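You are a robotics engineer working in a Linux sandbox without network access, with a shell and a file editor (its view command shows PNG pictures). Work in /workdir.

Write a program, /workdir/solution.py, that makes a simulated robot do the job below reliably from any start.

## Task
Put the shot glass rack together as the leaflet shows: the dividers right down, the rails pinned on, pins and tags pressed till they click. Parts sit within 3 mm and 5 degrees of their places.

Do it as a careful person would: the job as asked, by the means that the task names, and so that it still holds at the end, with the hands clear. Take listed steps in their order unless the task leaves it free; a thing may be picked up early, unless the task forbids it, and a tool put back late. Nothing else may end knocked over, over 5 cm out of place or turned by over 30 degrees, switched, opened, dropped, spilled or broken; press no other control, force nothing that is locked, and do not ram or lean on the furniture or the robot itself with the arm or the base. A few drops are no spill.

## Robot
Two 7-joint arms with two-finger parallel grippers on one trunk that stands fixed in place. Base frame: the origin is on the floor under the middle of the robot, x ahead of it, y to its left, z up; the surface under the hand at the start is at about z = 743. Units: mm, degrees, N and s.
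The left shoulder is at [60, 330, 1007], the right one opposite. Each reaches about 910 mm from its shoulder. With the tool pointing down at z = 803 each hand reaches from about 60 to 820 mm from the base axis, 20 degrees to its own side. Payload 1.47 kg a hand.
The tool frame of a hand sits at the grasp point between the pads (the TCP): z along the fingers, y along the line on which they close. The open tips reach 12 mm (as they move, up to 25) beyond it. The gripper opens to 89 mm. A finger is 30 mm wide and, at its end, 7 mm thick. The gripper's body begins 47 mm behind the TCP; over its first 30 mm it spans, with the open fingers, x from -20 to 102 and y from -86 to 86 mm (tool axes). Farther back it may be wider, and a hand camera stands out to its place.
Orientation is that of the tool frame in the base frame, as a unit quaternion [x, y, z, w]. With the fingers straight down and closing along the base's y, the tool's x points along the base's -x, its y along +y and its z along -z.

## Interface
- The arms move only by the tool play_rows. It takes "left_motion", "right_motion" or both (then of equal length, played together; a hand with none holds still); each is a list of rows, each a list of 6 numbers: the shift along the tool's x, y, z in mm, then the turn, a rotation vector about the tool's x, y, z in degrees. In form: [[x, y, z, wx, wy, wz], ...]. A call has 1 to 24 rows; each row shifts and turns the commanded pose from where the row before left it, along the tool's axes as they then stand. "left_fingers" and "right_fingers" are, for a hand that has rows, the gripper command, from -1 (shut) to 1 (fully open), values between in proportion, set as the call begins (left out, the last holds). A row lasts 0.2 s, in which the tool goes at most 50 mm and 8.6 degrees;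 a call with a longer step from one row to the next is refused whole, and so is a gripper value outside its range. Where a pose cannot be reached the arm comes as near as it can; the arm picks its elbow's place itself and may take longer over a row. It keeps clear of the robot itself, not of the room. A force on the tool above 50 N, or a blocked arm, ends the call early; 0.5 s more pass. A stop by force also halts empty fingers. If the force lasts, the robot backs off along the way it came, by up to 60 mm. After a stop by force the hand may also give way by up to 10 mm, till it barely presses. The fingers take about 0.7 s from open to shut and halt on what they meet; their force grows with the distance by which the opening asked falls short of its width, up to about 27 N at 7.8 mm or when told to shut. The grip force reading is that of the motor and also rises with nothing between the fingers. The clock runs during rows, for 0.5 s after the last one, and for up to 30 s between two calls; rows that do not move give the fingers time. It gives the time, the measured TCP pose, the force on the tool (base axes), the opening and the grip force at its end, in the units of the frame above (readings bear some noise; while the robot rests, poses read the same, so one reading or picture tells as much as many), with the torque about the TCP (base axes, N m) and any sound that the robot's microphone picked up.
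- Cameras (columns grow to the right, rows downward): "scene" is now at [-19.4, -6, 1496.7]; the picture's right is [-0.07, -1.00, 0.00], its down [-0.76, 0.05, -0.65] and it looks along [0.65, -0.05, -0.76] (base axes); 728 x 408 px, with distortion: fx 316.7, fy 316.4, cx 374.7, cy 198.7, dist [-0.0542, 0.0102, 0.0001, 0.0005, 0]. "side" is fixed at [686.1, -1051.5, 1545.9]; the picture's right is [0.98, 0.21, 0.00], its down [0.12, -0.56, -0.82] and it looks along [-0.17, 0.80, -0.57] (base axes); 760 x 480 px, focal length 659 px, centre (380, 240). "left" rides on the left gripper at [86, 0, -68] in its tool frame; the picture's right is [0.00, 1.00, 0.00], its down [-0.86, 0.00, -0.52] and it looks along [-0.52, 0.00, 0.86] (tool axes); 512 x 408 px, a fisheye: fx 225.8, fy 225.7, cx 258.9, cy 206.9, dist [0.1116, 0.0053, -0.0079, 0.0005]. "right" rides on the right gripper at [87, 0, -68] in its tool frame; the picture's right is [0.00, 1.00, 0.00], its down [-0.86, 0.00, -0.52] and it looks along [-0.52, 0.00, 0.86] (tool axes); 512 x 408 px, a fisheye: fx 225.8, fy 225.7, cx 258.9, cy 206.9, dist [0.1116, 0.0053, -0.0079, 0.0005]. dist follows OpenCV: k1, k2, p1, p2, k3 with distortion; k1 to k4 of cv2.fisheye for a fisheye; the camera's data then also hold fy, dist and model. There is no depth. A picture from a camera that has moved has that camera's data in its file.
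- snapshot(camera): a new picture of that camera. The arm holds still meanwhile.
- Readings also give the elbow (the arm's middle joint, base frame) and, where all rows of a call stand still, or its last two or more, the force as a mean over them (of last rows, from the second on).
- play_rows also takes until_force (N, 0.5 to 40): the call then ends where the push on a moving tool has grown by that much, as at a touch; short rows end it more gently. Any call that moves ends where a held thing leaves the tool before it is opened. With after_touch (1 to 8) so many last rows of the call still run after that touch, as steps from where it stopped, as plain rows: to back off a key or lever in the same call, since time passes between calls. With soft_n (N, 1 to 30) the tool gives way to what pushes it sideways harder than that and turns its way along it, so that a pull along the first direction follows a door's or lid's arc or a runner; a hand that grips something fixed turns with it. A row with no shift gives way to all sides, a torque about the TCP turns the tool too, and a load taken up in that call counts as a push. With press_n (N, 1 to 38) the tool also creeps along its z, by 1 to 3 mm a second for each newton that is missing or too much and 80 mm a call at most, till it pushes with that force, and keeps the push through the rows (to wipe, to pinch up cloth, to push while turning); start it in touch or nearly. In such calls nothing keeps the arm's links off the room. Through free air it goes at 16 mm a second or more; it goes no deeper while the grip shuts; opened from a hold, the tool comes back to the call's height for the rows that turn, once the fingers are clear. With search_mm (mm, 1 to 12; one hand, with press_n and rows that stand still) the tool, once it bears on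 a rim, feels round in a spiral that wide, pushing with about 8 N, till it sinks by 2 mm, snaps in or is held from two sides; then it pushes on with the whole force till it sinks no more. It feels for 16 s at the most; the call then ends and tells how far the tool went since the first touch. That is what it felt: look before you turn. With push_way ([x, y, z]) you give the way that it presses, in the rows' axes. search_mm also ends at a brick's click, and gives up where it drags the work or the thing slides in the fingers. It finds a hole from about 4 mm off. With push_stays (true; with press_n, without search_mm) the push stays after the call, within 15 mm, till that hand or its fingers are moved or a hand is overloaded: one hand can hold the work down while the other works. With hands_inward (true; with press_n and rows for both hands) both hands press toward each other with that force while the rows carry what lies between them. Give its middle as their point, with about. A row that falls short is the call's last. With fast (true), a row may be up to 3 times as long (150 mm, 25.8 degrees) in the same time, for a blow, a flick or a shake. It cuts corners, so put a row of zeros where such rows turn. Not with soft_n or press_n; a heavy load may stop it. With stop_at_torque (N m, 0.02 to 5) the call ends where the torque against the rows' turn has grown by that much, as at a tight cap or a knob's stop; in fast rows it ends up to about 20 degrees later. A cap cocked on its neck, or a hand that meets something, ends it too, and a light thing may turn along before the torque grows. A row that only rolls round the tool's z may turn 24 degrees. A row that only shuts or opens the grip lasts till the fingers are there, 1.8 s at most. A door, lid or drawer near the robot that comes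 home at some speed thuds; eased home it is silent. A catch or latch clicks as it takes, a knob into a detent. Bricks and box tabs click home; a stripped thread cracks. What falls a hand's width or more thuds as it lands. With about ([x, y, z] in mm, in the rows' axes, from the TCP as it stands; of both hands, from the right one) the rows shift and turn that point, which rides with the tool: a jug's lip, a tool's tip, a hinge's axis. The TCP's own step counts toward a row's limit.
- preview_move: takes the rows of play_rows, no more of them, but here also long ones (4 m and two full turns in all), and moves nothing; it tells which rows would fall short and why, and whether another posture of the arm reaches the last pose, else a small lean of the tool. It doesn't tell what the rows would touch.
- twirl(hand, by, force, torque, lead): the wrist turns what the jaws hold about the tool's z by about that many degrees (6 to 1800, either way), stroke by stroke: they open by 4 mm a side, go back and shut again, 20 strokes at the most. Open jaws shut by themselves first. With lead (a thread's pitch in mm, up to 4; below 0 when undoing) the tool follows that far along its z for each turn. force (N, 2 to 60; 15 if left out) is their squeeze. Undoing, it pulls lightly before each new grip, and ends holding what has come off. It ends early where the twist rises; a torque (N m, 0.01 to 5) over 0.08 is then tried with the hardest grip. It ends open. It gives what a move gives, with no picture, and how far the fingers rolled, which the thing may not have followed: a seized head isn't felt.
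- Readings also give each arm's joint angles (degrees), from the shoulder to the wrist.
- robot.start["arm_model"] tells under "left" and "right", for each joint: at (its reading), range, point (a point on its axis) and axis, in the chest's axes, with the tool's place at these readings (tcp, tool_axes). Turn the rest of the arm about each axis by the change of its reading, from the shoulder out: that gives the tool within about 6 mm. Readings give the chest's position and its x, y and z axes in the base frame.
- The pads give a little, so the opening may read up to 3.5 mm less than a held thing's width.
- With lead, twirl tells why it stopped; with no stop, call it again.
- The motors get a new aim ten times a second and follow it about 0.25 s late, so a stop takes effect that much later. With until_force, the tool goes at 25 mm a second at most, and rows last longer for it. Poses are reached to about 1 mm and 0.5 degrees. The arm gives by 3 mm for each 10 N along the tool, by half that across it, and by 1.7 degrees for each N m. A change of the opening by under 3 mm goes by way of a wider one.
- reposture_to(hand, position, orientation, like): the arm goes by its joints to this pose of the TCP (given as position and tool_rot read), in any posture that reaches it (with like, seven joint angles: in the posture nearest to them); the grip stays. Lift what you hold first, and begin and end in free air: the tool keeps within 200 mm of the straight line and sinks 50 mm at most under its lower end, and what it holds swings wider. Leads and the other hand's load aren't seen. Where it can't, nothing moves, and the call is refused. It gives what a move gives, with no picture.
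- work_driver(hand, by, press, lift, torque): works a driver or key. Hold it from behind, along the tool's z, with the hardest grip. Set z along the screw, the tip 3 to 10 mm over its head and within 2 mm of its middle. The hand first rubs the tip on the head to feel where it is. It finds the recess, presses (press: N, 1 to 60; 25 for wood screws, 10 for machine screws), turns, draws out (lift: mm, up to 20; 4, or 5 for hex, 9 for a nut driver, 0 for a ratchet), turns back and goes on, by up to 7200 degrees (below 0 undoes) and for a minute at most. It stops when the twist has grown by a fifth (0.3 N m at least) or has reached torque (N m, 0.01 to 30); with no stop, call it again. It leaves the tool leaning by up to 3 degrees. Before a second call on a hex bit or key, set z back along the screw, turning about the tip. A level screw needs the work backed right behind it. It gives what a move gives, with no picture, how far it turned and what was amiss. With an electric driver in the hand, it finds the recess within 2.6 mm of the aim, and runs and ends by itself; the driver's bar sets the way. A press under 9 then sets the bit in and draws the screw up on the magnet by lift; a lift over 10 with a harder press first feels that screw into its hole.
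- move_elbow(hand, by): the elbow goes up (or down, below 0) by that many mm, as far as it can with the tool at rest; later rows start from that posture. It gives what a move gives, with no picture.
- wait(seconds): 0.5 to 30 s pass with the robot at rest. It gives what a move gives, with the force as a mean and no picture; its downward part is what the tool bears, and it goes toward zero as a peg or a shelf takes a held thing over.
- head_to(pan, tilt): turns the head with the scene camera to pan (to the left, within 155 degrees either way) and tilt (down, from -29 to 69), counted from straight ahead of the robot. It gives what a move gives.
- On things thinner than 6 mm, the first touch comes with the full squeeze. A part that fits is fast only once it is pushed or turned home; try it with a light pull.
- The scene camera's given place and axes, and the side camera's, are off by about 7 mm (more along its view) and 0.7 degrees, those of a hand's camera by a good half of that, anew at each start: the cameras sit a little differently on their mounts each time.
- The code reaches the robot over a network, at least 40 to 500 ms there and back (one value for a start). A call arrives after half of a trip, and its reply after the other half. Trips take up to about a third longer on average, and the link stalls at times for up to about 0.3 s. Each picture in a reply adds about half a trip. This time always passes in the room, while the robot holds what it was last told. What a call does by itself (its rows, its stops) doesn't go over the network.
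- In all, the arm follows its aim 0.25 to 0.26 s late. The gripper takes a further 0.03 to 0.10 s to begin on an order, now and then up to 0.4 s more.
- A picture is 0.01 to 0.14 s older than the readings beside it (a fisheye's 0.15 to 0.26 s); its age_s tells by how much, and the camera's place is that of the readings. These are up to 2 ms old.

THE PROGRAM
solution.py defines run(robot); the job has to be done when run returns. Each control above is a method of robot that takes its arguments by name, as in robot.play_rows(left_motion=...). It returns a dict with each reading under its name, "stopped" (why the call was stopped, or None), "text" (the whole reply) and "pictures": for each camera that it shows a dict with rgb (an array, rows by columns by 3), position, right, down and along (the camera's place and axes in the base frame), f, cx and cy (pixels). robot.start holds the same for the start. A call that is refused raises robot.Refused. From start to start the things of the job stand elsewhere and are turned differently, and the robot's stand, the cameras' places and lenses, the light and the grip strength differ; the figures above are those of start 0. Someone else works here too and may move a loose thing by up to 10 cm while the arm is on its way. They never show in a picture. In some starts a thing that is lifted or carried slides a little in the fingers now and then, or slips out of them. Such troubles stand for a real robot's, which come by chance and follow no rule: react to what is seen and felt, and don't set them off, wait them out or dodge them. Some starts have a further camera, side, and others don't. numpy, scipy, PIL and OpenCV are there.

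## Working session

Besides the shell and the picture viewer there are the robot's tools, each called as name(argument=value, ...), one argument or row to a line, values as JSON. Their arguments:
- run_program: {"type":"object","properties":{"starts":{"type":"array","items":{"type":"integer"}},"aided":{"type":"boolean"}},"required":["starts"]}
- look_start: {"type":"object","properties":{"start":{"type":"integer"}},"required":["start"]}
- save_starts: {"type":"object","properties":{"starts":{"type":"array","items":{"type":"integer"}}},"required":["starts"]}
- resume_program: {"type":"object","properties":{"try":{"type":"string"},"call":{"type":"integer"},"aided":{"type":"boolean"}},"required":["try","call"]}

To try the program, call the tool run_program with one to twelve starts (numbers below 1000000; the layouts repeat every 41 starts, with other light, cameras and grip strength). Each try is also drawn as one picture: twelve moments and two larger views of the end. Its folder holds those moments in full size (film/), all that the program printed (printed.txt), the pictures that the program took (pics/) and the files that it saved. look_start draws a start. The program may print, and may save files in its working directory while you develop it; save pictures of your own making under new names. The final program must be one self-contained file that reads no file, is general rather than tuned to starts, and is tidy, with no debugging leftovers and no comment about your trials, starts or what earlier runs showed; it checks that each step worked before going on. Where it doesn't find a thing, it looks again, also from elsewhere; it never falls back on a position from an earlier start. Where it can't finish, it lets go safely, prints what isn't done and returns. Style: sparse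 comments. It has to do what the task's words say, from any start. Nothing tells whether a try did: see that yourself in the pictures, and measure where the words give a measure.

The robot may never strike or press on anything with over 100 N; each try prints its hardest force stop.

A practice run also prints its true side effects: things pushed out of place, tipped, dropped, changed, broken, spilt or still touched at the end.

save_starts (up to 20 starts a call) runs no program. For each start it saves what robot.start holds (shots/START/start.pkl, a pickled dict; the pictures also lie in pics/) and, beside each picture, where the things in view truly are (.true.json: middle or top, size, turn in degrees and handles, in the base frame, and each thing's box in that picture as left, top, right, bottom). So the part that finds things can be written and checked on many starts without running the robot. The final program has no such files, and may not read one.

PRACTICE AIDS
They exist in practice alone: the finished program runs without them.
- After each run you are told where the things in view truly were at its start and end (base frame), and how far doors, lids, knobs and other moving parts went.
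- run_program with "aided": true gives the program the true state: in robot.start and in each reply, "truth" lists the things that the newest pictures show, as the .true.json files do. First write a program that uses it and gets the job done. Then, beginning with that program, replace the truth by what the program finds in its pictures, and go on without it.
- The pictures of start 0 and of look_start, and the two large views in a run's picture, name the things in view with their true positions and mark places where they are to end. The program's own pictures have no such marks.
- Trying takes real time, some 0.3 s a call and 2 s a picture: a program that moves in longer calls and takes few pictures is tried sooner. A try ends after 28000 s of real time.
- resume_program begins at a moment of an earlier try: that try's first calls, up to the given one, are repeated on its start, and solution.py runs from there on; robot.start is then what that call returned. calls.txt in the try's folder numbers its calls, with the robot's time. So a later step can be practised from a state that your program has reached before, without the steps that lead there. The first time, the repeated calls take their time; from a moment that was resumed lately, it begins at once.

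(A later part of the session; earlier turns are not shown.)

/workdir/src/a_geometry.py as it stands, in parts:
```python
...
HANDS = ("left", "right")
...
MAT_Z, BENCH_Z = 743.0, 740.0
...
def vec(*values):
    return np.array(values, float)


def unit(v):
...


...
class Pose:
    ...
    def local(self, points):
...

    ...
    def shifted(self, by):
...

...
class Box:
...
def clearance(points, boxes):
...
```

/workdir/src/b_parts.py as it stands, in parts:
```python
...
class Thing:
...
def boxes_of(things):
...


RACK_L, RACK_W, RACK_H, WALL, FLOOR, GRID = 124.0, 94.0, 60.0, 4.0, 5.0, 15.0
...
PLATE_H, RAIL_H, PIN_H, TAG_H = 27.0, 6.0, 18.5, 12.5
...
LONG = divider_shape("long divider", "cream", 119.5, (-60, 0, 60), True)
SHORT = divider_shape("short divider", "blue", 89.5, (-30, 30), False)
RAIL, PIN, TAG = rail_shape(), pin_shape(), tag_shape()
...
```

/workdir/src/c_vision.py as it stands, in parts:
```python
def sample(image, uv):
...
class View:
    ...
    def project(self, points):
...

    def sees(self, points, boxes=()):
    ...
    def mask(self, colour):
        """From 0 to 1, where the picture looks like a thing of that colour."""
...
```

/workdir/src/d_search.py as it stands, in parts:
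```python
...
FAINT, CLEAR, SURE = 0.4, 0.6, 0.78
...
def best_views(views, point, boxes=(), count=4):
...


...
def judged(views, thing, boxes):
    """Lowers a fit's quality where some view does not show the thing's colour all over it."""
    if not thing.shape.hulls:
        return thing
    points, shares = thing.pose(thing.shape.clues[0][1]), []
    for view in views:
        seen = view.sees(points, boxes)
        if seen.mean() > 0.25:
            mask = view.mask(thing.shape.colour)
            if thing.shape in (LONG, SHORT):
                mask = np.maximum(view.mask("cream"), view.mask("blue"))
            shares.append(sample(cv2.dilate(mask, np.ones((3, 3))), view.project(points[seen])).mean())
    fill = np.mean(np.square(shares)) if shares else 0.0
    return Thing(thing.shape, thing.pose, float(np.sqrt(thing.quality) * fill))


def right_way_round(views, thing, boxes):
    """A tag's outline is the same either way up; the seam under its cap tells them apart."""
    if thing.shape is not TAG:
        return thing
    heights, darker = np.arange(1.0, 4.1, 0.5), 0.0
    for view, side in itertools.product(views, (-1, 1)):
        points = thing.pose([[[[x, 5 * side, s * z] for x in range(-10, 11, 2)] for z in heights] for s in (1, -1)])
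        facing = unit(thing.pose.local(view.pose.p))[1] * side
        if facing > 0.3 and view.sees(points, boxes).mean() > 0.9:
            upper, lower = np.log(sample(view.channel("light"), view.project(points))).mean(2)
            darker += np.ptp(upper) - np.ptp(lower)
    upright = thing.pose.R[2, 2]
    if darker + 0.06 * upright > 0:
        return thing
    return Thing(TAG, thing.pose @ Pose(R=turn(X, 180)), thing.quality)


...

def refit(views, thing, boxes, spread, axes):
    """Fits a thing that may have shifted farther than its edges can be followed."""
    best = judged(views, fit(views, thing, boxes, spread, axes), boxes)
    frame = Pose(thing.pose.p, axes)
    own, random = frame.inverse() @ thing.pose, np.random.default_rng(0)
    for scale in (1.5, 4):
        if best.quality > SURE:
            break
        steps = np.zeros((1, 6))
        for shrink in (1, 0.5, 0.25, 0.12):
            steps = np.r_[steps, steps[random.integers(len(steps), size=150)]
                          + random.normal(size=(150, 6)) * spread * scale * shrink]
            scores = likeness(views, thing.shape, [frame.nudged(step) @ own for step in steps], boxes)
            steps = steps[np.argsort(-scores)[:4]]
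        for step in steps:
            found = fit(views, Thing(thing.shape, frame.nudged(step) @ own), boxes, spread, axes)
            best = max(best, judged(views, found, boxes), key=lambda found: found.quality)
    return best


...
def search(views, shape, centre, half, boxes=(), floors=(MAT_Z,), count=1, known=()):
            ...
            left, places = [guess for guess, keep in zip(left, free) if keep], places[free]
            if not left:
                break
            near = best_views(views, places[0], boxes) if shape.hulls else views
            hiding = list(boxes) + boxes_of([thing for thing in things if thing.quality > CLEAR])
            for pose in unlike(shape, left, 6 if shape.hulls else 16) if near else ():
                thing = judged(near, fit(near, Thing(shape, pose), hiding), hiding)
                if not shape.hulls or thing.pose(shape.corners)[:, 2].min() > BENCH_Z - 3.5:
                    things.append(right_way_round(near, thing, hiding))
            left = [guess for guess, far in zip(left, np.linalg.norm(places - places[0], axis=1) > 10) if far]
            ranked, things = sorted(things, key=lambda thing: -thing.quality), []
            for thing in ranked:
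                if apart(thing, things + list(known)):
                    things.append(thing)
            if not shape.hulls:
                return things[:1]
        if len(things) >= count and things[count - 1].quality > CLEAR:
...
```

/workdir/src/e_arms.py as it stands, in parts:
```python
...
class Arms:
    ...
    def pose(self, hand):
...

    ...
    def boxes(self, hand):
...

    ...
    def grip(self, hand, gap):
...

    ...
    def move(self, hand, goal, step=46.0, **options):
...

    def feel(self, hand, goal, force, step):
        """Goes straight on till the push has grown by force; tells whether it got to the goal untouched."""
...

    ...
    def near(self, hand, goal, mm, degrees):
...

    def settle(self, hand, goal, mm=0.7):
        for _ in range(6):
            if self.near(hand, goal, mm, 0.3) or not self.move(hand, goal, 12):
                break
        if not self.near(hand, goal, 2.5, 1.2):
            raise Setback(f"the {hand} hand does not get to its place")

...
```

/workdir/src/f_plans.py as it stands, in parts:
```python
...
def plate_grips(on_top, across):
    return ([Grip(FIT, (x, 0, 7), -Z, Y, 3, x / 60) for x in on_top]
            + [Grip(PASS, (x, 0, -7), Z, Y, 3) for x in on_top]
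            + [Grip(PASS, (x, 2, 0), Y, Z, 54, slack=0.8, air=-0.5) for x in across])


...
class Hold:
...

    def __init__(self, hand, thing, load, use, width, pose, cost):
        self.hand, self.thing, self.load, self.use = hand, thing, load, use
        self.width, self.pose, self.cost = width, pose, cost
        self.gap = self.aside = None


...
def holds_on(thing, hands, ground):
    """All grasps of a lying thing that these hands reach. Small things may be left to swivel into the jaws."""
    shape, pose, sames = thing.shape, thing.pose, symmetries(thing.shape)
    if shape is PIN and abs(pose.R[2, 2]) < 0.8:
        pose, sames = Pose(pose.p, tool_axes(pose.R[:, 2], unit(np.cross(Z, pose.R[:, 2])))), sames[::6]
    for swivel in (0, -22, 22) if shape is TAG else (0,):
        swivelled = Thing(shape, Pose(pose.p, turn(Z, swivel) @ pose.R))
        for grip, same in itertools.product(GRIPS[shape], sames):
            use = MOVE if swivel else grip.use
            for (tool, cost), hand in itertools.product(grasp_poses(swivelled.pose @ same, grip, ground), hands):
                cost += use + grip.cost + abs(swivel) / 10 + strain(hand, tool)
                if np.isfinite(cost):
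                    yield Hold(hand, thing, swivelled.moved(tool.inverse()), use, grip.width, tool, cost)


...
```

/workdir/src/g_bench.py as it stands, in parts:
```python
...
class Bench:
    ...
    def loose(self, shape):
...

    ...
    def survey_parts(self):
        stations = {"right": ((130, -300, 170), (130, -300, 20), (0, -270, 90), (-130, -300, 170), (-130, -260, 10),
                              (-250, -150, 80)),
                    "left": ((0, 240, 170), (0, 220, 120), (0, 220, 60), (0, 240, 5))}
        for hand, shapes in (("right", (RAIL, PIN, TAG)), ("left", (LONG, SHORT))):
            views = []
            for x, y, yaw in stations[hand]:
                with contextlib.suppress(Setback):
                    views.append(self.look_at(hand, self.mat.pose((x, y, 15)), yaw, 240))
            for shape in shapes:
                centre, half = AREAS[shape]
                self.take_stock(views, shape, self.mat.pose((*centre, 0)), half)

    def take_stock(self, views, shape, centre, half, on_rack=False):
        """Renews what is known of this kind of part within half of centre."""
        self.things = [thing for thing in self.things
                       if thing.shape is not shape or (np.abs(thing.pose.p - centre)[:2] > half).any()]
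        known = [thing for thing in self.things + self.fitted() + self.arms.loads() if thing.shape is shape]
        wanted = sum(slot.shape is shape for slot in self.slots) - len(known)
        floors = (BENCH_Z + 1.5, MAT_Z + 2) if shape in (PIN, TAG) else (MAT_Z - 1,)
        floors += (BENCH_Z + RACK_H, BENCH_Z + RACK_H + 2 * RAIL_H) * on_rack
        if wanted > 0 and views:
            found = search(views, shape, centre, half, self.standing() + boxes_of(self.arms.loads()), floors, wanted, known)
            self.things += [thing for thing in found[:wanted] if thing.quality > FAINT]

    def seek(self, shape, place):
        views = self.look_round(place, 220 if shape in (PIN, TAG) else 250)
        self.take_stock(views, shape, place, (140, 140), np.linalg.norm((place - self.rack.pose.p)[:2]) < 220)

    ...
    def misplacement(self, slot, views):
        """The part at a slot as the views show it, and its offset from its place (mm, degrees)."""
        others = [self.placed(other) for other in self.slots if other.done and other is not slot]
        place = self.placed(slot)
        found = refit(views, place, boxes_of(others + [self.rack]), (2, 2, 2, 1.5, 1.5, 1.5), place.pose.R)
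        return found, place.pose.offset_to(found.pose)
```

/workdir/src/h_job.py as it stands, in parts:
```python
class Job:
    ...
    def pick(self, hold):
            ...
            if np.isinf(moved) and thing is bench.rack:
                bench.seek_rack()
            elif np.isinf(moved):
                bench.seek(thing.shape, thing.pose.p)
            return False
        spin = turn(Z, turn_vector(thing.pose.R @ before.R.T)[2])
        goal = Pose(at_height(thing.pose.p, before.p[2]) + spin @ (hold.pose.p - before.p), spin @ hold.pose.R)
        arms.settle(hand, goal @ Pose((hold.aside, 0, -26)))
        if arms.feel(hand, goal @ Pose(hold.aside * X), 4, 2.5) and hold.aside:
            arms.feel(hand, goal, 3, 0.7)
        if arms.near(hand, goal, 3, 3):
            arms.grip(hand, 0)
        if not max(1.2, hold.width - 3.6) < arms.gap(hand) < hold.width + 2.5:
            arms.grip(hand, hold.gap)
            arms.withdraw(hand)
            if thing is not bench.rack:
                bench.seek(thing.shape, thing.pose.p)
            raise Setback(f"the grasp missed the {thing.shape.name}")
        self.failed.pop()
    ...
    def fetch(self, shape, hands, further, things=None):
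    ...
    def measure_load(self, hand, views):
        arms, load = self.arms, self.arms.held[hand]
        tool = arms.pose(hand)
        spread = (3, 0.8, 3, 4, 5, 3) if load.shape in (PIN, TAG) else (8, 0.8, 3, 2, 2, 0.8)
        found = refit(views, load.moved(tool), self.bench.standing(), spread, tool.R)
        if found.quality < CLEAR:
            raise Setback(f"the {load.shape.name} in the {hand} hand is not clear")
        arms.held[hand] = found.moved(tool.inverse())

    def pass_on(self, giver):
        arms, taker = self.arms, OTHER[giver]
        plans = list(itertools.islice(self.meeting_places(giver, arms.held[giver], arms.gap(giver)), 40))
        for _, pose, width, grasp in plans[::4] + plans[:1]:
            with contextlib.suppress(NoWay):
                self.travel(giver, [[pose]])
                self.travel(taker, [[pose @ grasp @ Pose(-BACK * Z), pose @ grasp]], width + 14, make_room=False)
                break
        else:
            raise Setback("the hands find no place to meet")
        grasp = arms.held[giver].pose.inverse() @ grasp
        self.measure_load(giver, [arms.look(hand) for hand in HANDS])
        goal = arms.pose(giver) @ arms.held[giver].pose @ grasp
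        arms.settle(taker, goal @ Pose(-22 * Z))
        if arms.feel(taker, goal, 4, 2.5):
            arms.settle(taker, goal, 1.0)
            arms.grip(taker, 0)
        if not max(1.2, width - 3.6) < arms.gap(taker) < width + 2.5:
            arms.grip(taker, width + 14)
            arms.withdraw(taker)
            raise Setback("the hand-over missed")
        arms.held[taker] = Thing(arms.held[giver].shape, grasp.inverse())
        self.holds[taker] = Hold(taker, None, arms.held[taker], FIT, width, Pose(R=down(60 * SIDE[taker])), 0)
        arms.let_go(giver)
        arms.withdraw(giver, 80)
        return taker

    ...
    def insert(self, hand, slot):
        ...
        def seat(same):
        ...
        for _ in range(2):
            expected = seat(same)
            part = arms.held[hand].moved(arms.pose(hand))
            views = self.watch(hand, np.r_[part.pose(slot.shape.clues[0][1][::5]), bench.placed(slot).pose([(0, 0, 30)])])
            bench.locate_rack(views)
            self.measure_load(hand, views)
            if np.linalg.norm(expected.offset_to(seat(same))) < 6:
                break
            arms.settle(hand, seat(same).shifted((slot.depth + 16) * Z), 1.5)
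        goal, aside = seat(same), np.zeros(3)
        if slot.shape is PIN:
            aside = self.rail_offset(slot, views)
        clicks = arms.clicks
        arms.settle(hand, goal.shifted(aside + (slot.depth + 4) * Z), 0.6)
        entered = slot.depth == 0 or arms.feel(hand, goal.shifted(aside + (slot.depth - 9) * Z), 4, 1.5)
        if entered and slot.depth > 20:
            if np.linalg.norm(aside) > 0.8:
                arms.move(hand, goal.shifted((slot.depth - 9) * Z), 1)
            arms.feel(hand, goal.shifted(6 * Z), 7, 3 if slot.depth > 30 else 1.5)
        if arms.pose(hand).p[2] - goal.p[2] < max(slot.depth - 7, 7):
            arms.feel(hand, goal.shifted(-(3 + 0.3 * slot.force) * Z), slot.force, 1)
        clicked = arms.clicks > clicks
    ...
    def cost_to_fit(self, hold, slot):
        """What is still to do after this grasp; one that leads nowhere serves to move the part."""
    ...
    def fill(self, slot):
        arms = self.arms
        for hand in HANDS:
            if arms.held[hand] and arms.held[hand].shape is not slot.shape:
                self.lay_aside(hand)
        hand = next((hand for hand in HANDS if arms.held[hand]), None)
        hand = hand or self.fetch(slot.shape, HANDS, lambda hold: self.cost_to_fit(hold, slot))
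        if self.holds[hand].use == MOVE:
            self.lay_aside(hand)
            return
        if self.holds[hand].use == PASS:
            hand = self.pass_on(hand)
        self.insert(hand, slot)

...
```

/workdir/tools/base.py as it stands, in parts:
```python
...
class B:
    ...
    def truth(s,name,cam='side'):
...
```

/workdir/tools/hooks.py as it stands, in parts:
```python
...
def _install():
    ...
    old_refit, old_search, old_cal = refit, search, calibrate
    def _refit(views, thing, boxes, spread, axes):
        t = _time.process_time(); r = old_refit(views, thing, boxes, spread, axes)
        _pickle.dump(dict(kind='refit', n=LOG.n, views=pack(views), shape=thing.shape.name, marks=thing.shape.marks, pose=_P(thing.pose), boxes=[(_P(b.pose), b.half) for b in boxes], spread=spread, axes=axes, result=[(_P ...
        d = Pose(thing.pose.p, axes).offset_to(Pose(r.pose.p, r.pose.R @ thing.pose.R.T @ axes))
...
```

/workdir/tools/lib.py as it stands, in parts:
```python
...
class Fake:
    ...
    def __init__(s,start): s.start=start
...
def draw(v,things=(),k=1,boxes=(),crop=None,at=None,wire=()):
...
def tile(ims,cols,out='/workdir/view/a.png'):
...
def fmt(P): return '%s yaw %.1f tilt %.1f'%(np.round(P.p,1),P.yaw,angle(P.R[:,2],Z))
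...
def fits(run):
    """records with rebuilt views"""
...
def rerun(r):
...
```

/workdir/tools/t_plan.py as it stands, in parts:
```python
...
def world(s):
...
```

View /workdir/view/a.png

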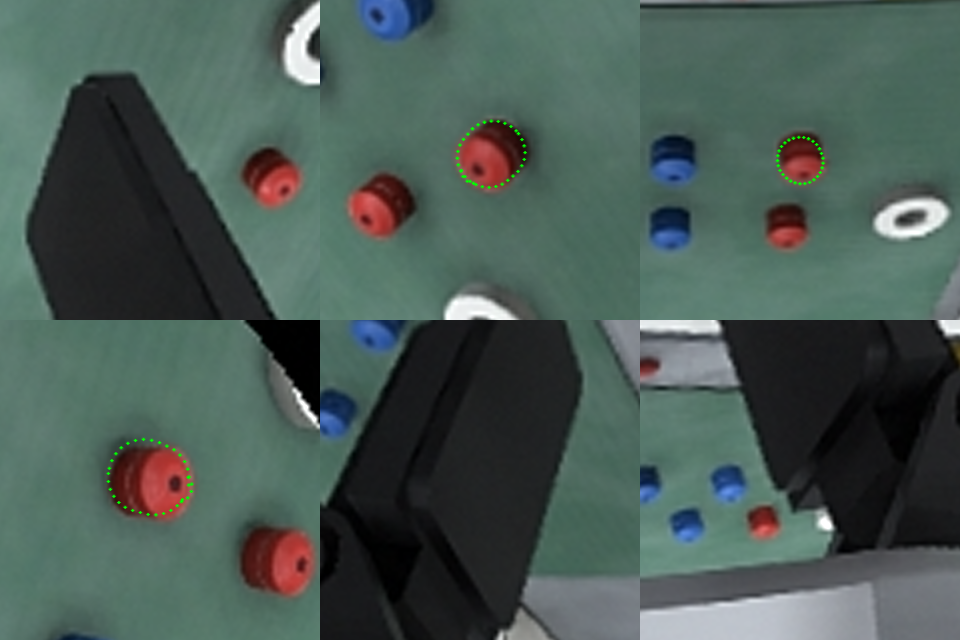

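View /workdir/start0/pics/000_side.png

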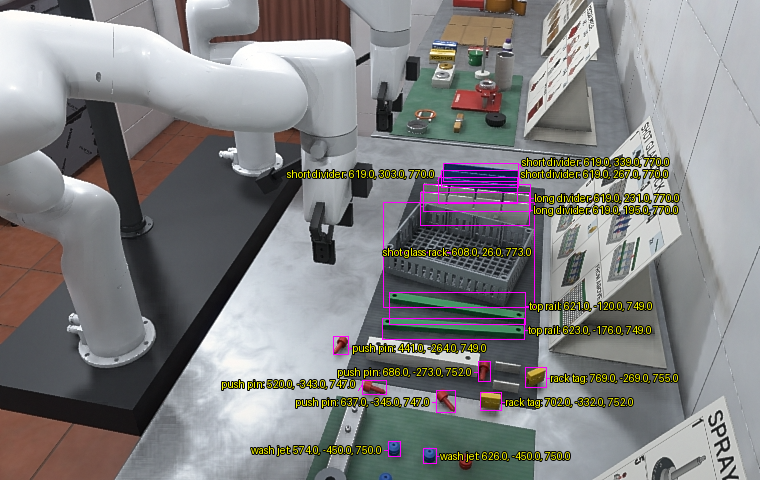

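```bash
cd /workdir && grep -A5 "search short\|search long" runs/009_start3/debug.txt runs/009_start12/debug.txt | cut -c1-170 | head -50; cat > /tmp/t2.py <<'E'
exec(open('/workdir/tools/lib.py').read())
ims=[]
for s in (3,12):
    F=fits('009_start%d'%s)
    r=[r for r in F if r['shape'] is SHORT][0]
    for v in r['views']:
        ims.append(draw(v,r['result'][:3],k=1))
tile(ims,4)
E
python3 /tmp/t2.py
```

```text
runs/009_start3/debug.txt:[#66 p20 117s]   search long divider 2 21s
runs/009_start3/debug.txt-[#66 p20 117s]       long divider q0.74 [610.1 141.4 745.7] yaw 170.6 tilt 89.3 | err [-1.  0.  2.] y-9 t90
runs/009_start3/debug.txt-[#66 p20 117s]       long divider q0.55 [607.9 231.  770.3] yaw -0.4 tilt 0.3 | err [-11.   0.   0.] y0 t0
runs/009_start3/debug.txt-[#66 p20 117s]       long divider q0.33 [622.2 244.7 774.2] yaw -0.4 tilt 30.7 | err [ 3. 14.  4.] y0 t0
runs/009_start3/debug.txt:[#66 p20 117s]   search short divider 3 23s
runs/009_start3/debug.txt-[#66 p20 117s]       short divider q0.85 [619.  303.5 769.9] yaw -0.3 tilt 0.1 | err [-0.  1. -0.] y0 t0
runs/009_start3/debug.txt-[#66 p20 117s]       short divider q0.81 [618.7 267.6 770.1] yaw -0.3 tilt 0.5 | err [-0.  1.  0.] y0 t0
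runs/009_start3/debug.txt-[#66 p20 117s]       short divider q0.72 [620.3 353.4 771.3] yaw -0.2 tilt 28.7 | err [ 1. 14.  1.] y0 t0
runs/009_start3/debug.txt-[#66 p20 117s]       short divider q0.51 [610.9 342.  760.1] yaw 0.3 tilt 46.4 | err [ -8.   3. -10.] y0 t0
runs/009_start3/debug.txt-[#66 p20 117s]  choose rack [582.6  -3.  743. ] left FIT w 4.0 gap 20.0 aside 0 lean 0 yaw -105 cost 2.7
--
runs/009_start12/debug.txt:[#67 p20 123s]   search long divider 2 6s
runs/009_start12/debug.txt-[#67 p20 123s]       long divider q0.86 [618.4 294.5 770.4] yaw -0.7 tilt 0.0 | err [-1. -1.  0.] y0 t0
runs/009_start12/debug.txt-[#67 p20 123s]       long divider q0.71 [618.6 330.  770.6] yaw -0.8 tilt 0.3 | err [-0. -1.  1.] y0 t0
runs/009_start12/debug.txt-[#67 p20 123s]       long divider q0.18 [620.3 311.8 769.4] yaw 9.1 tilt 0.6 | err [ 1. 17. -1.] y0 t0
runs/009_start12/debug.txt:[#67 p20 123s]   search short divider 3 22s
runs/009_start12/debug.txt-[#67 p20 123s]       short divider q0.81 [603.8 403.4 770.1] yaw -0.8 tilt 0.2 | err [1. 0. 0.] y0 t0
runs/009_start12/debug.txt-[#67 p20 123s]       short divider q0.71 [619.2 366.9 770.1] yaw -0.8 tilt 0.4 | err [ 0. -0.  0.] y0 t0
runs/009_start12/debug.txt-[#67 p20 123s]       short divider q0.67 [621.8 452.4 772.4] yaw -0.3 tilt 29.7 | err [ 3. 13.  2.] y0 t0
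runs/009_start12/debug.txt-[#67 p20 123s]       short divider q0.55 [612.8 426.1 773.8] yaw 179.4 tilt 26.2 | err [ -6. -13.   4.] y0 t0
runs/009_start12/debug.txt-[#67 p20 123s]  choose rack [598.7 153.8 742.9] left FIT w 4.0 gap 20.0 aside 0 lean 0 yaw -94 cost 2.5
```

View /workdir/view/a.png

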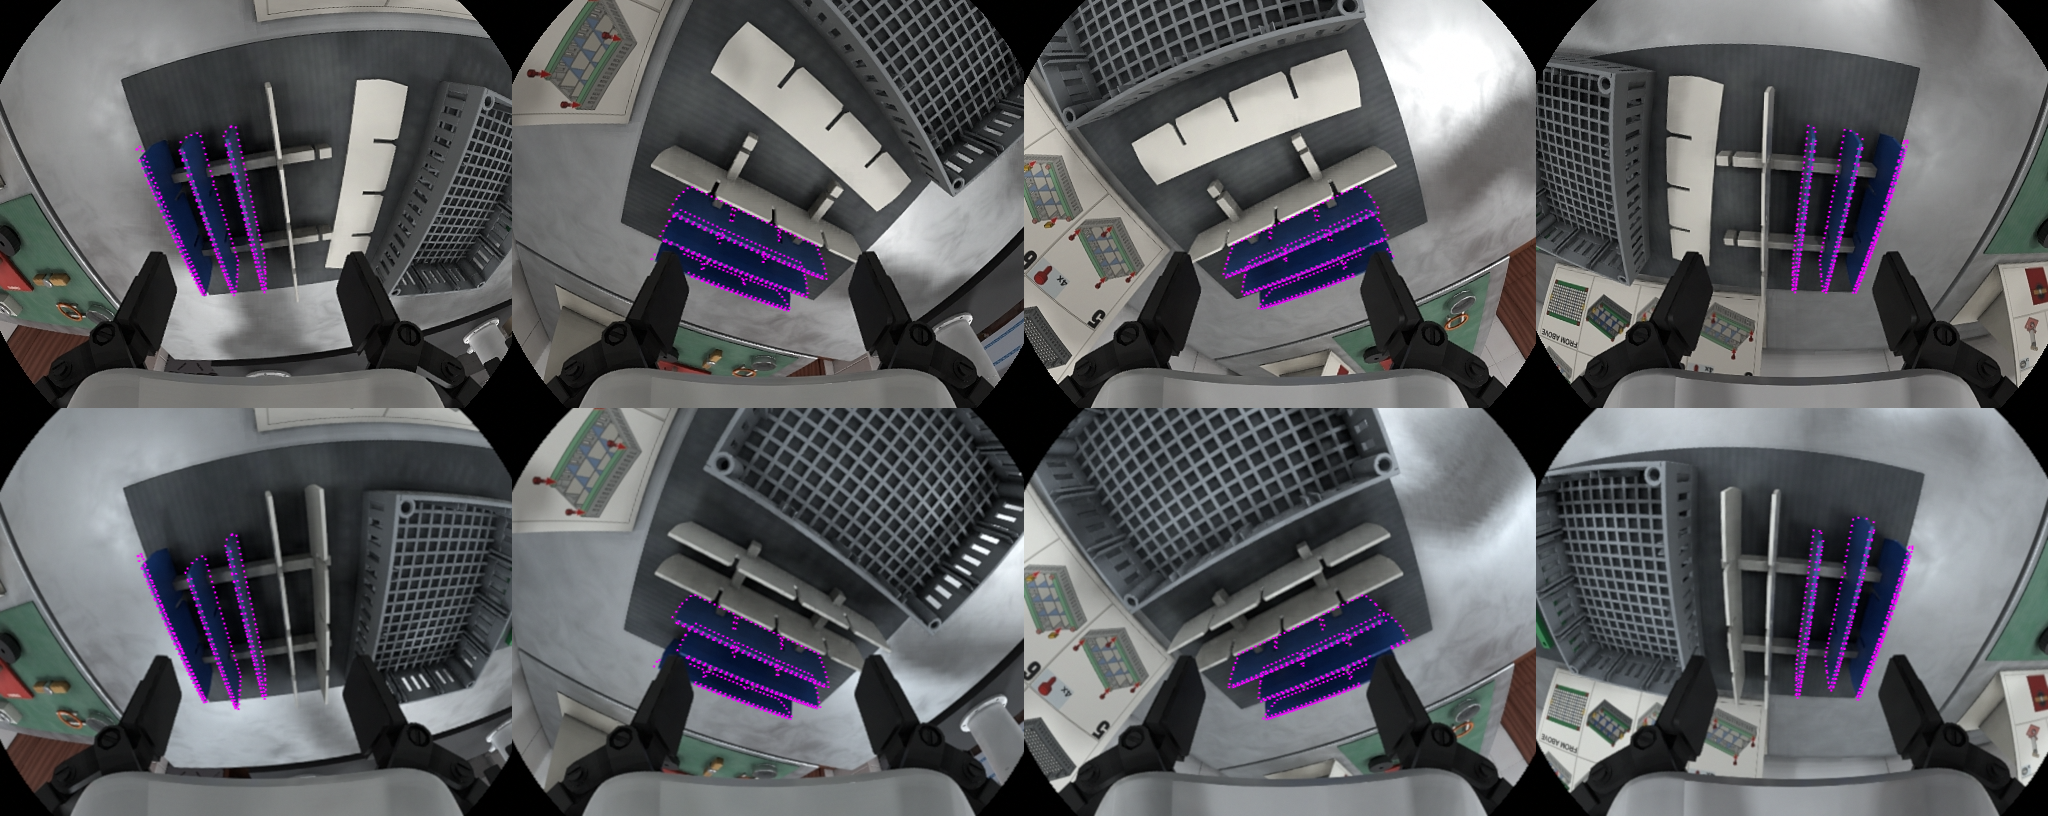

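```bash
cd /workdir && cat > /tmp/p.py <<'E'
import re
def sub(f, a, b, n=1):
    p='/workdir/src/'+f; s=open(p).read()
    assert s.count(a)>=1, (f, a)
    assert n==0 or s.count(a)==n, (f, a, s.count(a))
    open(p,'w').write(s.replace(a,b))
E
cat > /tmp/e1.py <<'E'
exec(open('/tmp/p.py').read())
sub('g_bench.py', '''        floors += (BENCH_Z + RACK_H, BENCH_Z + RACK_H + 2 * RAIL_H) * on_rack
''', '''        if on_rack:
            floors += (BENCH_Z + RACK_H, BENCH_Z + RACK_H + 2 * RAIL_H)
''')
sub('g_bench.py', '''"left": ((0, 240, 170), (0, 220, 120), (0, 220, 60), (0, 240, 5))}''',
 '''"left": ((0, 280, 220), (0, 190, 165), (0, 200, 90), (0, 210, 15), (0, 280, -35))}''')
sub('g_bench.py', 'def take_stock(self, views, shape, centre, half, on_rack=False):', 'def take_stock(self, views, shape, centre, half, least=FAINT, on_rack=False):')
sub('g_bench.py', 'if thing.quality > FAINT]', 'if thing.quality > least]')
sub('g_bench.py', 'self.take_stock(views, shape, place, (140, 140), np', 'self.take_stock(views, shape, place, (140, 140), CLEAR, np')
sub('g_bench.py', '''        found = refit(views, place, boxes_of(others + [self.rack]), (2, 2, 2, 1.5, 1.5, 1.5), place.pose.R)''',
'''        spread = (0.2, 0.5, 2, 0.5, 1, 0.3) if slot.shape in (LONG, SHORT) else (2, 2, 2, 1.5, 1.5, 1.5)
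        found = refit(views, place, boxes_of(others + [self.rack]), spread, place.pose.R)''')
sub('d_search.py', 'def refit(views, thing, boxes, spread, axes):', 'def refit(views, thing, boxes, spread, axes, enough=0.68):')
sub('d_search.py', 'if best.quality > SURE:', 'if best.quality > enough:')
sub('h_job.py', 'spread, tool.R)', 'spread, tool.R, SURE)')
sub('d_search.py', '''    fill = np.mean(np.square(shares)) if shares else 0.0
''', '''    fill = np.mean(np.square(shares)) if shares else 0.0
    if thing.shape is PIN and all(abs(unit(thing.pose.local(view.pose.p))[2]) > 0.88 for view in views) and len(views) > 1:
        fill *= 0.65  # Seen end on, any red knob would pass for a pin.
''')
sub('e_arms.py', '''    def settle(self, hand, goal, mm=0.7):
        for _ in range(6):
            if self.near(hand, goal, mm, 0.3) or not self.move(hand, goal, 12):
                break
        if not self.near(hand, goal, 2.5, 1.2):''', '''    def settle(self, hand, goal, mm=1.0):
        """Corrects the pose till the finger tips, or the load, are within mm of their places across the tool."""
        load = self.held[hand]
        points = load.pose(load.shape.corners) if load else vec((-15, 0, 20), (15, 0, 20))
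        for _ in range(5):
            error = np.abs(goal.local(self.pose(hand)(points)) - points).max(0)
            if (np.hypot(*error[:2]) < mm and error[2] < 2) or not self.move(hand, goal, 12):
                break
        if not self.near(hand, goal, 3, 1.5):''')
sub('h_job.py', '''        if arms.feel(hand, goal @ Pose(hold.aside * X), 4, 2.5) and hold.aside:
            arms.feel(hand, goal, 3, 0.7)
        if arms.near(hand, goal, 3, 3):''', '''        if arms.feel(hand, goal @ Pose((hold.aside, 0, 7 * hold.touches)), 4, 2.5 - hold.touches) and hold.aside:
            arms.feel(hand, goal, 3, 0.7)
        if arms.near(hand, goal, 3 + 4 * hold.touches, 3):''')
sub('h_job.py', 'arms.settle(hand, goal.shifted(aside + (slot.depth + 4) * Z), 0.6)', 'arms.settle(hand, goal.shifted(aside + (slot.depth + 4) * Z), 0.8)')
sub('h_job.py', "arms.settle(hand, seat(same).shifted((slot.depth + 16) * Z), 1.5)", "arms.settle(hand, seat(same).shifted((slot.depth + 16) * Z), 2.5)")
sub('h_job.py', "arms.settle(taker, goal, 1.0)", "arms.settle(taker, goal)")
sub('f_plans.py', '''    def __init__(self, hand, thing, load, use, width, pose, cost):
        self.hand, self.thing, self.load, self.use = hand, thing, load, use
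        self.width, self.pose, self.cost = width, pose, cost''', '''    def __init__(self, hand, thing, load, use, width, pose, cost, touches=False):
        self.hand, self.thing, self.load, self.use = hand, thing, load, use
        self.width, self.pose, self.cost, self.touches = width, pose, cost, touches''')
sub('f_plans.py', 'use, grip.width, tool, cost)', 'use, grip.width, tool, cost, grip.air < 0)')
sub('f_plans.py', 'slack=0.8, air=-0.5)', 'slack=3, air=-0.5)')
sub('h_job.py', '''        hand = hand or self.fetch(slot.shape, HANDS, lambda hold: self.cost_to_fit(hold, slot))''',
'''        strays = [thing for thing in self.bench.loose(slot.shape) if np.linalg.norm(thing.pose.p - self.bench.rack.pose.p) < 165]
        hand = hand or self.fetch(slot.shape, HANDS, lambda hold: self.cost_to_fit(hold, slot), strays)''')
E
python3 /tmp/e1.py && sed -i 's/def _refit(views, thing, boxes, spread, axes):/def _refit(views, thing, boxes, spread, axes, *more):/; s/r = old_refit(views, thing, boxes, spread, axes)/r = old_refit(views, thing, boxes, spread, axes, *more)/' tools/hooks.py && cat > /tmp/t2.py <<'E'
exec(open('/workdir/tools/lib.py').read())
for s in (0,3,12):
    F=fits('009_start%d'%s)
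    r=[r for r in F if r['shape'] is PIN][0]
    for t in rerun(r): print(s,'%.2f'%t.quality,fmt(t.pose),[round(unit(t.pose.local(v.pose.p))[2],2) for v in best_views(r['views'],t.pose.p,r['boxes'])])
E
python3 /tmp/t2.py
```

```text
0 0.91 [ 439.7 -264.   749.8] yaw 167.5 tilt 90.8 [np.float64(0.09), np.float64(0.15), np.float64(0.55), np.float64(0.65)]
0 0.91 [ 635.7 -345.4  747.6] yaw -131.7 tilt 75.5 [np.float64(0.56), np.float64(0.53), np.float64(0.69), np.float64(-0.07)]
0 0.90 [ 518.9 -342.6  748.1] yaw -94.9 tilt 73.0 [np.float64(-0.06), np.float64(-0.12), np.float64(0.76), np.float64(-0.54)]
0 0.83 [ 685.2 -273.1  753.1] yaw 178.3 tilt 90.7 [np.float64(0.05), np.float64(0.12), np.float64(0.53), np.float64(0.1)]
0 0.59 [ 673.7 -492.5  758.5] yaw -157.1 tilt 34.3 [np.float64(0.95), np.float64(0.88), np.float64(0.96), np.float64(0.79)]
3 0.92 [ 481.2 -294.   752.8] yaw -3.7 tilt 91.3 [np.float64(-0.2), np.float64(-0.28), np.float64(-0.59), np.float64(-0.73)]
3 0.90 [ 686.1 -368.9  749.7] yaw 164.2 tilt 89.6 [np.float64(0.4), np.float64(0.34), np.float64(0.48), np.float64(0.64)]
3 0.89 [ 566.8 -371.2  752.7] yaw -55.5 tilt 93.9 [np.float64(-0.45), np.float64(-0.53), np.float64(-0.58), np.float64(-0.79)]
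3 0.71 [ 676.7 -494.   756.5] yaw -158.3 tilt 47.3 [np.float64(0.99), np.float64(0.96), np.float64(0.79), np.float64(1.0)]
3 0.56 [ 677.9 -455.4  748.8] yaw -168.9 tilt 61.0 [np.float64(0.95), np.float64(0.96), np.float64(1.0)]
12 0.83 [ 678.2 -224.7  752.3] yaw -146.5 tilt 83.9 [np.float64(0.47), np.float64(0.5), np.float64(-0.05), np.float64(0.73)]
12 0.81 [ 586.9 -245.7  749.4] yaw 98.8 tilt 94.1 [np.float64(0.09), np.float64(0.16), np.float64(0.16), np.float64(-0.64)]
12 0.79 [ 530.9 -184.4  763.2] yaw 38.5 tilt 17.9 [np.float64(0.96), np.float64(0.52), np.float64(0.77), np.float64(0.7)]
12 0.77 [ 627.  -185.3  762.6] yaw -11.5 tilt 17.0 [np.float64(0.92), np.float64(0.88), np.float64(0.68), np.float64(0.55)]
12 0.59 [ 673.5 -341.1  758.4] yaw -153.7 tilt 30.6 [np.float64(0.97), np.float64(0.95), np.float64(0.87)]
```

```bash
cd /workdir && cat > /tmp/e1.py <<'E'
exec(open('/tmp/p.py').read())
sub('d_search.py', '''    if thing.shape is PIN and all(abs(unit(thing.pose.local(view.pose.p))[2]) > 0.88 for view in views) and len(views) > 1:
        fill *= 0.65  # Seen end on, any red knob would pass for a pin.
''', '')
sub('d_search.py', '''def right_way_round(views, thing, boxes):''', '''def with_shaft(views, thing, boxes):
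    """Any red knob passes for a pin seen end on, so the shaft must show unless it sticks in something."""
    shaft = thing.pose(np.outer(np.arange(-15, -4, 2), Z))
    if thing.shape is not PIN or clearance(shaft, boxes) < 0:
        return thing
    hiding = list(boxes) + [Box(thing.boxes()[0].pose, (11, 11, 8))]
    seen = np.concatenate([sample(view.mask("red"), view.project(shaft))[view.sees(shaft, hiding)] for view in views])
    return Thing(PIN, thing.pose, thing.quality * min(1, 0.4 + seen.sum() / (len(seen) + 3)))


def right_way_round(views, thing, boxes):''')
sub('d_search.py', 'things.append(right_way_round(near, thing, hiding))', 'things.append(right_way_round(near, with_shaft(near, thing, hiding), hiding))')
E
python3 /tmp/e1.py; cat > /tmp/t2.py <<'E'
exec(open('/workdir/tools/lib.py').read())
sys.path.insert(0,'/workdir/tools'); from truth import truth
ims=[]
for s in (0,3,12):
    F=fits('009_start%d'%s)
    r=[r for r in F if r['shape'] is PIN][0]
    print([(t['centre'],t['yaw'],t['tilt']) for t in truth(s) if t['name']=='push pin'])
    R=rerun(r)
    for t in R: 
        print(s,'%.2f'%t.quality,fmt(t.pose))
        if s==12 and t.pose.R[2,2]>.9: ims+=[draw(v,[t],k=5,crop=120,at=t.pose.p,wire=r['boxes'][:1]) for v in r['views']]
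tile(ims,6)
E
python3 /tmp/t2.py
```

```text
[([637.0, -345.0, 747.0], -131.0, 77), ([520.0, -343.0, 747.0], -89.0, 77), ([686.0, -273.0, 752.0], 178.0, 90), ([441.0, -264.0, 749.0], 168.0, 90)]
0 0.91 [ 439.7 -264.   749.8] yaw 167.5 tilt 90.8
0 0.91 [ 635.7 -345.4  747.6] yaw -131.7 tilt 75.5
0 0.90 [ 518.9 -342.6  748.1] yaw -94.9 tilt 73.0
0 0.83 [ 685.2 -273.1  753.1] yaw 178.3 tilt 90.7
0 0.53 [ 673.7 -492.5  758.5] yaw -157.1 tilt 34.3
[([568.0, -372.0, 752.0], -57.0, 90), ([687.0, -368.0, 749.0], 164.0, 90), ([482.0, -294.0, 752.0], -4.0, 90), ([559.0, -265.0, 763.0], -90.0, 0)]
3 0.92 [ 481.2 -294.   752.8] yaw -3.7 tilt 91.3
3 0.90 [ 686.1 -368.9  749.7] yaw 164.2 tilt 89.6
3 0.89 [ 566.8 -371.2  752.7] yaw -55.5 tilt 93.9
3 0.64 [ 676.7 -494.   756.5] yaw -158.3 tilt 47.3
3 0.34 [ 677.9 -455.4  748.8] yaw -168.9 tilt 61.0
[([589.0, -244.0, 749.0], 102.0, 90), ([680.0, -224.0, 752.0], -144.0, 90), ([627.0, -185.0, 763.0], 165.0, 8), ([535.0, -184.0, 763.0], 49.0, 5)]
12 0.83 [ 678.2 -224.7  752.3] yaw -146.5 tilt 83.9
12 0.81 [ 586.9 -245.7  749.4] yaw 98.8 tilt 94.1
12 0.79 [ 530.9 -184.4  763.2] yaw 38.5 tilt 17.9
12 0.77 [ 627.  -185.3  762.6] yaw -11.5 tilt 17.0
12 0.45 [ 674.1 -398.4  757. ] yaw -169.8 tilt 60.9
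```

View /workdir/view/a.png

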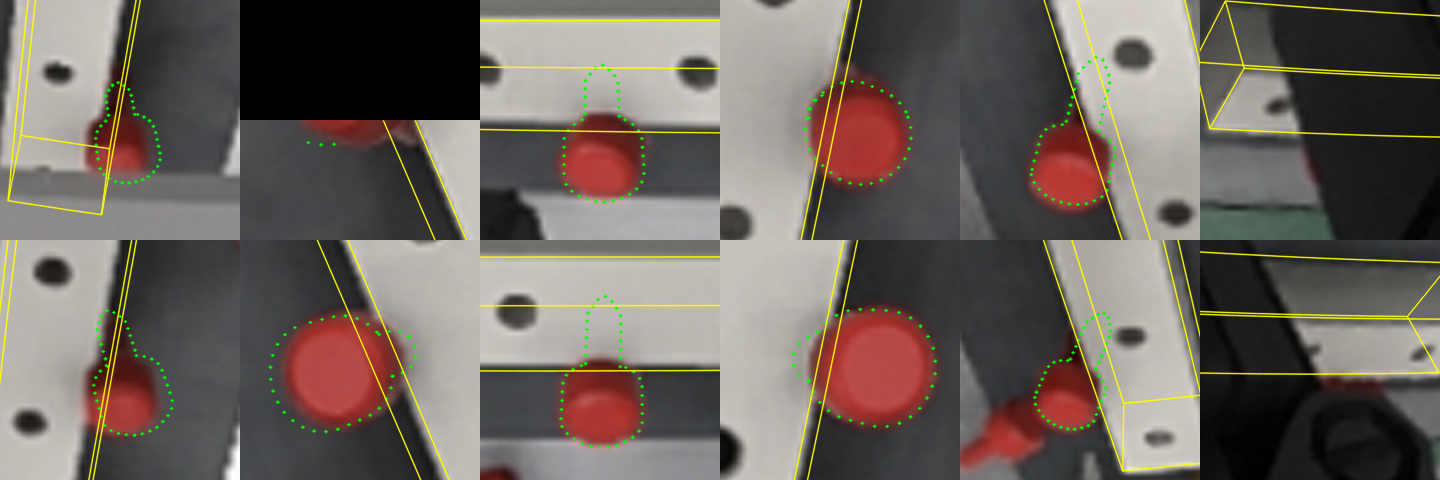

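```bash
cd /workdir && head -24 runs/009_start12/debug.txt | cut -c1-200; head -9 runs/009_start3/debug.txt | cut -c1-200; cat > /tmp/t2.py <<'E'
exec(open('/workdir/tools/t_plan.py').read().split("if __name__")[0])
ims=[]
for s in (3,12):
    F=fits('009_start%d'%s)
    r=[r for r in F if r['shape'] is PIN][0]
    T=[x for x in map(true_thing,truth(s)) if x and x.shape in (PIN,TAG,RAIL)]
    B=world(s).bench
    for v in r['views'][:5:2]: ims.append(draw(v,T,k=2,crop=330,at=B.mat.pose((0,-290,10)),wire=B.mat.boxes()[:1]))
    print(B.mat.pose.p)
tile(ims,3)
E
python3 /tmp/t2.py
```

```text
[#6 p2 7s]   park right
[#11 p3 14s]   search rack 1 1s
[#11 p3 14s]       rack q0.74 [597.7 154.7 742.6] yaw 176.5 tilt 0.1 | err [-1. -0. -0.] y177 t0
[#21 p6 33s]   park left
   . preview right hand would fall short: row 18 (row 18: joint 7 at its end (1 is at the shoulder); short by 31.0 mm and 15.0 degrees; another posture of the arm reaches the last pose)
   . preview right hand would fall short: row 16, 17, 18 (row 16: joint 7 at its end (1 is at the shoulder); short by 49.0 mm and 0.0 degrees; another posture of the arm reaches the last pose)
[#37 p10 58s] calibrated [598.7 153.8 742.9] yaw 176.0 tilt 0.1 [array([-0.3,  0.7,  0.5, -0.1, -0.1,  0.6]), array([ 2.1,  2.7, -7.9, -0.3, -0. ,  0.2])]
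[#37 p10 58s]   search mat 1 1s
[#37 p10 58s]       mat q0.61 [618.7 116.7 743. ] yaw -0.2 tilt 0.0 
[#55 p16 90s]   search rail 2 4s
[#55 p16 90s]       rail q0.84 [630.5  -5.6 749. ] yaw 3.4 tilt 1.2 | err [ 1. -1. -0.] y4 t0
[#55 p16 90s]       rail q0.73 [605.5 -67.2 748.8] yaw -0.4 tilt 0.6 | err [-0. -1. -0.] y0 t0
[#55 p16 90s]   search pin 4 9s
[#55 p16 90s]       pin q0.83 [ 678.2 -224.7  752.3] yaw -146.5 tilt 83.9 | err [-2. -1.  0.] y-144 t90
[#55 p16 90s]       pin q0.81 [ 676.2 -357.1  748.4] yaw -170.0 tilt 63.0 | err [  -4. -133.   -4.] y-144 t90
[#55 p16 90s]       pin q0.81 [ 586.9 -245.7  749.4] yaw 98.8 tilt 94.1 | err [-2. -2.  0.] y102 t90
[#55 p16 90s]       pin q0.79 [ 530.9 -184.4  763.2] yaw 38.5 tilt 17.9 | err [-4. -0.  0.] y49 t5
[#55 p16 90s]       pin q0.77 [ 627.  -185.3  762.6] yaw -11.5 tilt 17.0 | err [ 0. -0. -0.] y165 t8
[#55 p16 90s]   search tag 2 3s
[#55 p16 90s]       tag q0.86 [ 906.  -172.4  753.9] yaw 63.9 tilt 2.6 | err [-2. -3.  2.] y156 t0
[#55 p16 90s]       tag q0.79 [ 722.1 -155.7  761.8] yaw -1.6 tilt 1.1 | err [-2. -1.  3.] y-90 t0
[#67 p20 123s]   search long divider 2 6s
[#67 p20 123s]       long divider q0.86 [618.4 294.5 770.4] yaw -0.7 tilt 0.0 | err [-1. -1.  0.] y0 t0
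[#67 p20 123s]       long divider q0.71 [618.6 330.  770.6] yaw -0.8 tilt 0.3 | err [-0. -1.  1.] y0 t0
[#6 p2 4s]   park right
[#11 p3 11s]   search rack 1 1s
[#11 p3 11s]       rack q0.84 [583.4  -5.2 742.7] yaw 165.4 tilt 0.2 | err [ 0. -2. -0.] y165 t0
[#20 p6 24s]   park left
[#34 p10 46s] calibrated [582.6  -3.  743. ] yaw 165.2 tilt 0.0 [array([ 1.9, -2. ,  0.1, -0.5,  0.1,  0.2]), array([-2.2,  5.6, -4.7,  0.1,  0. ,  0.2])]
[#34 p10 46s]   search mat 1 1s
[#34 p10 46s]       mat q0.70 [617.5  19.2 743. ] yaw -0.3 tilt 0.0 
[#54 p16 86s]   search rail 2 4s
[#54 p16 86s]       rail q0.89 [ 626.8 -220.5  749.5] yaw 4.3 tilt 0.5 | err [-0.  1.  1.] y4 t0
[619.   19.5 743. ]
[619.  119.5 743. ]
```

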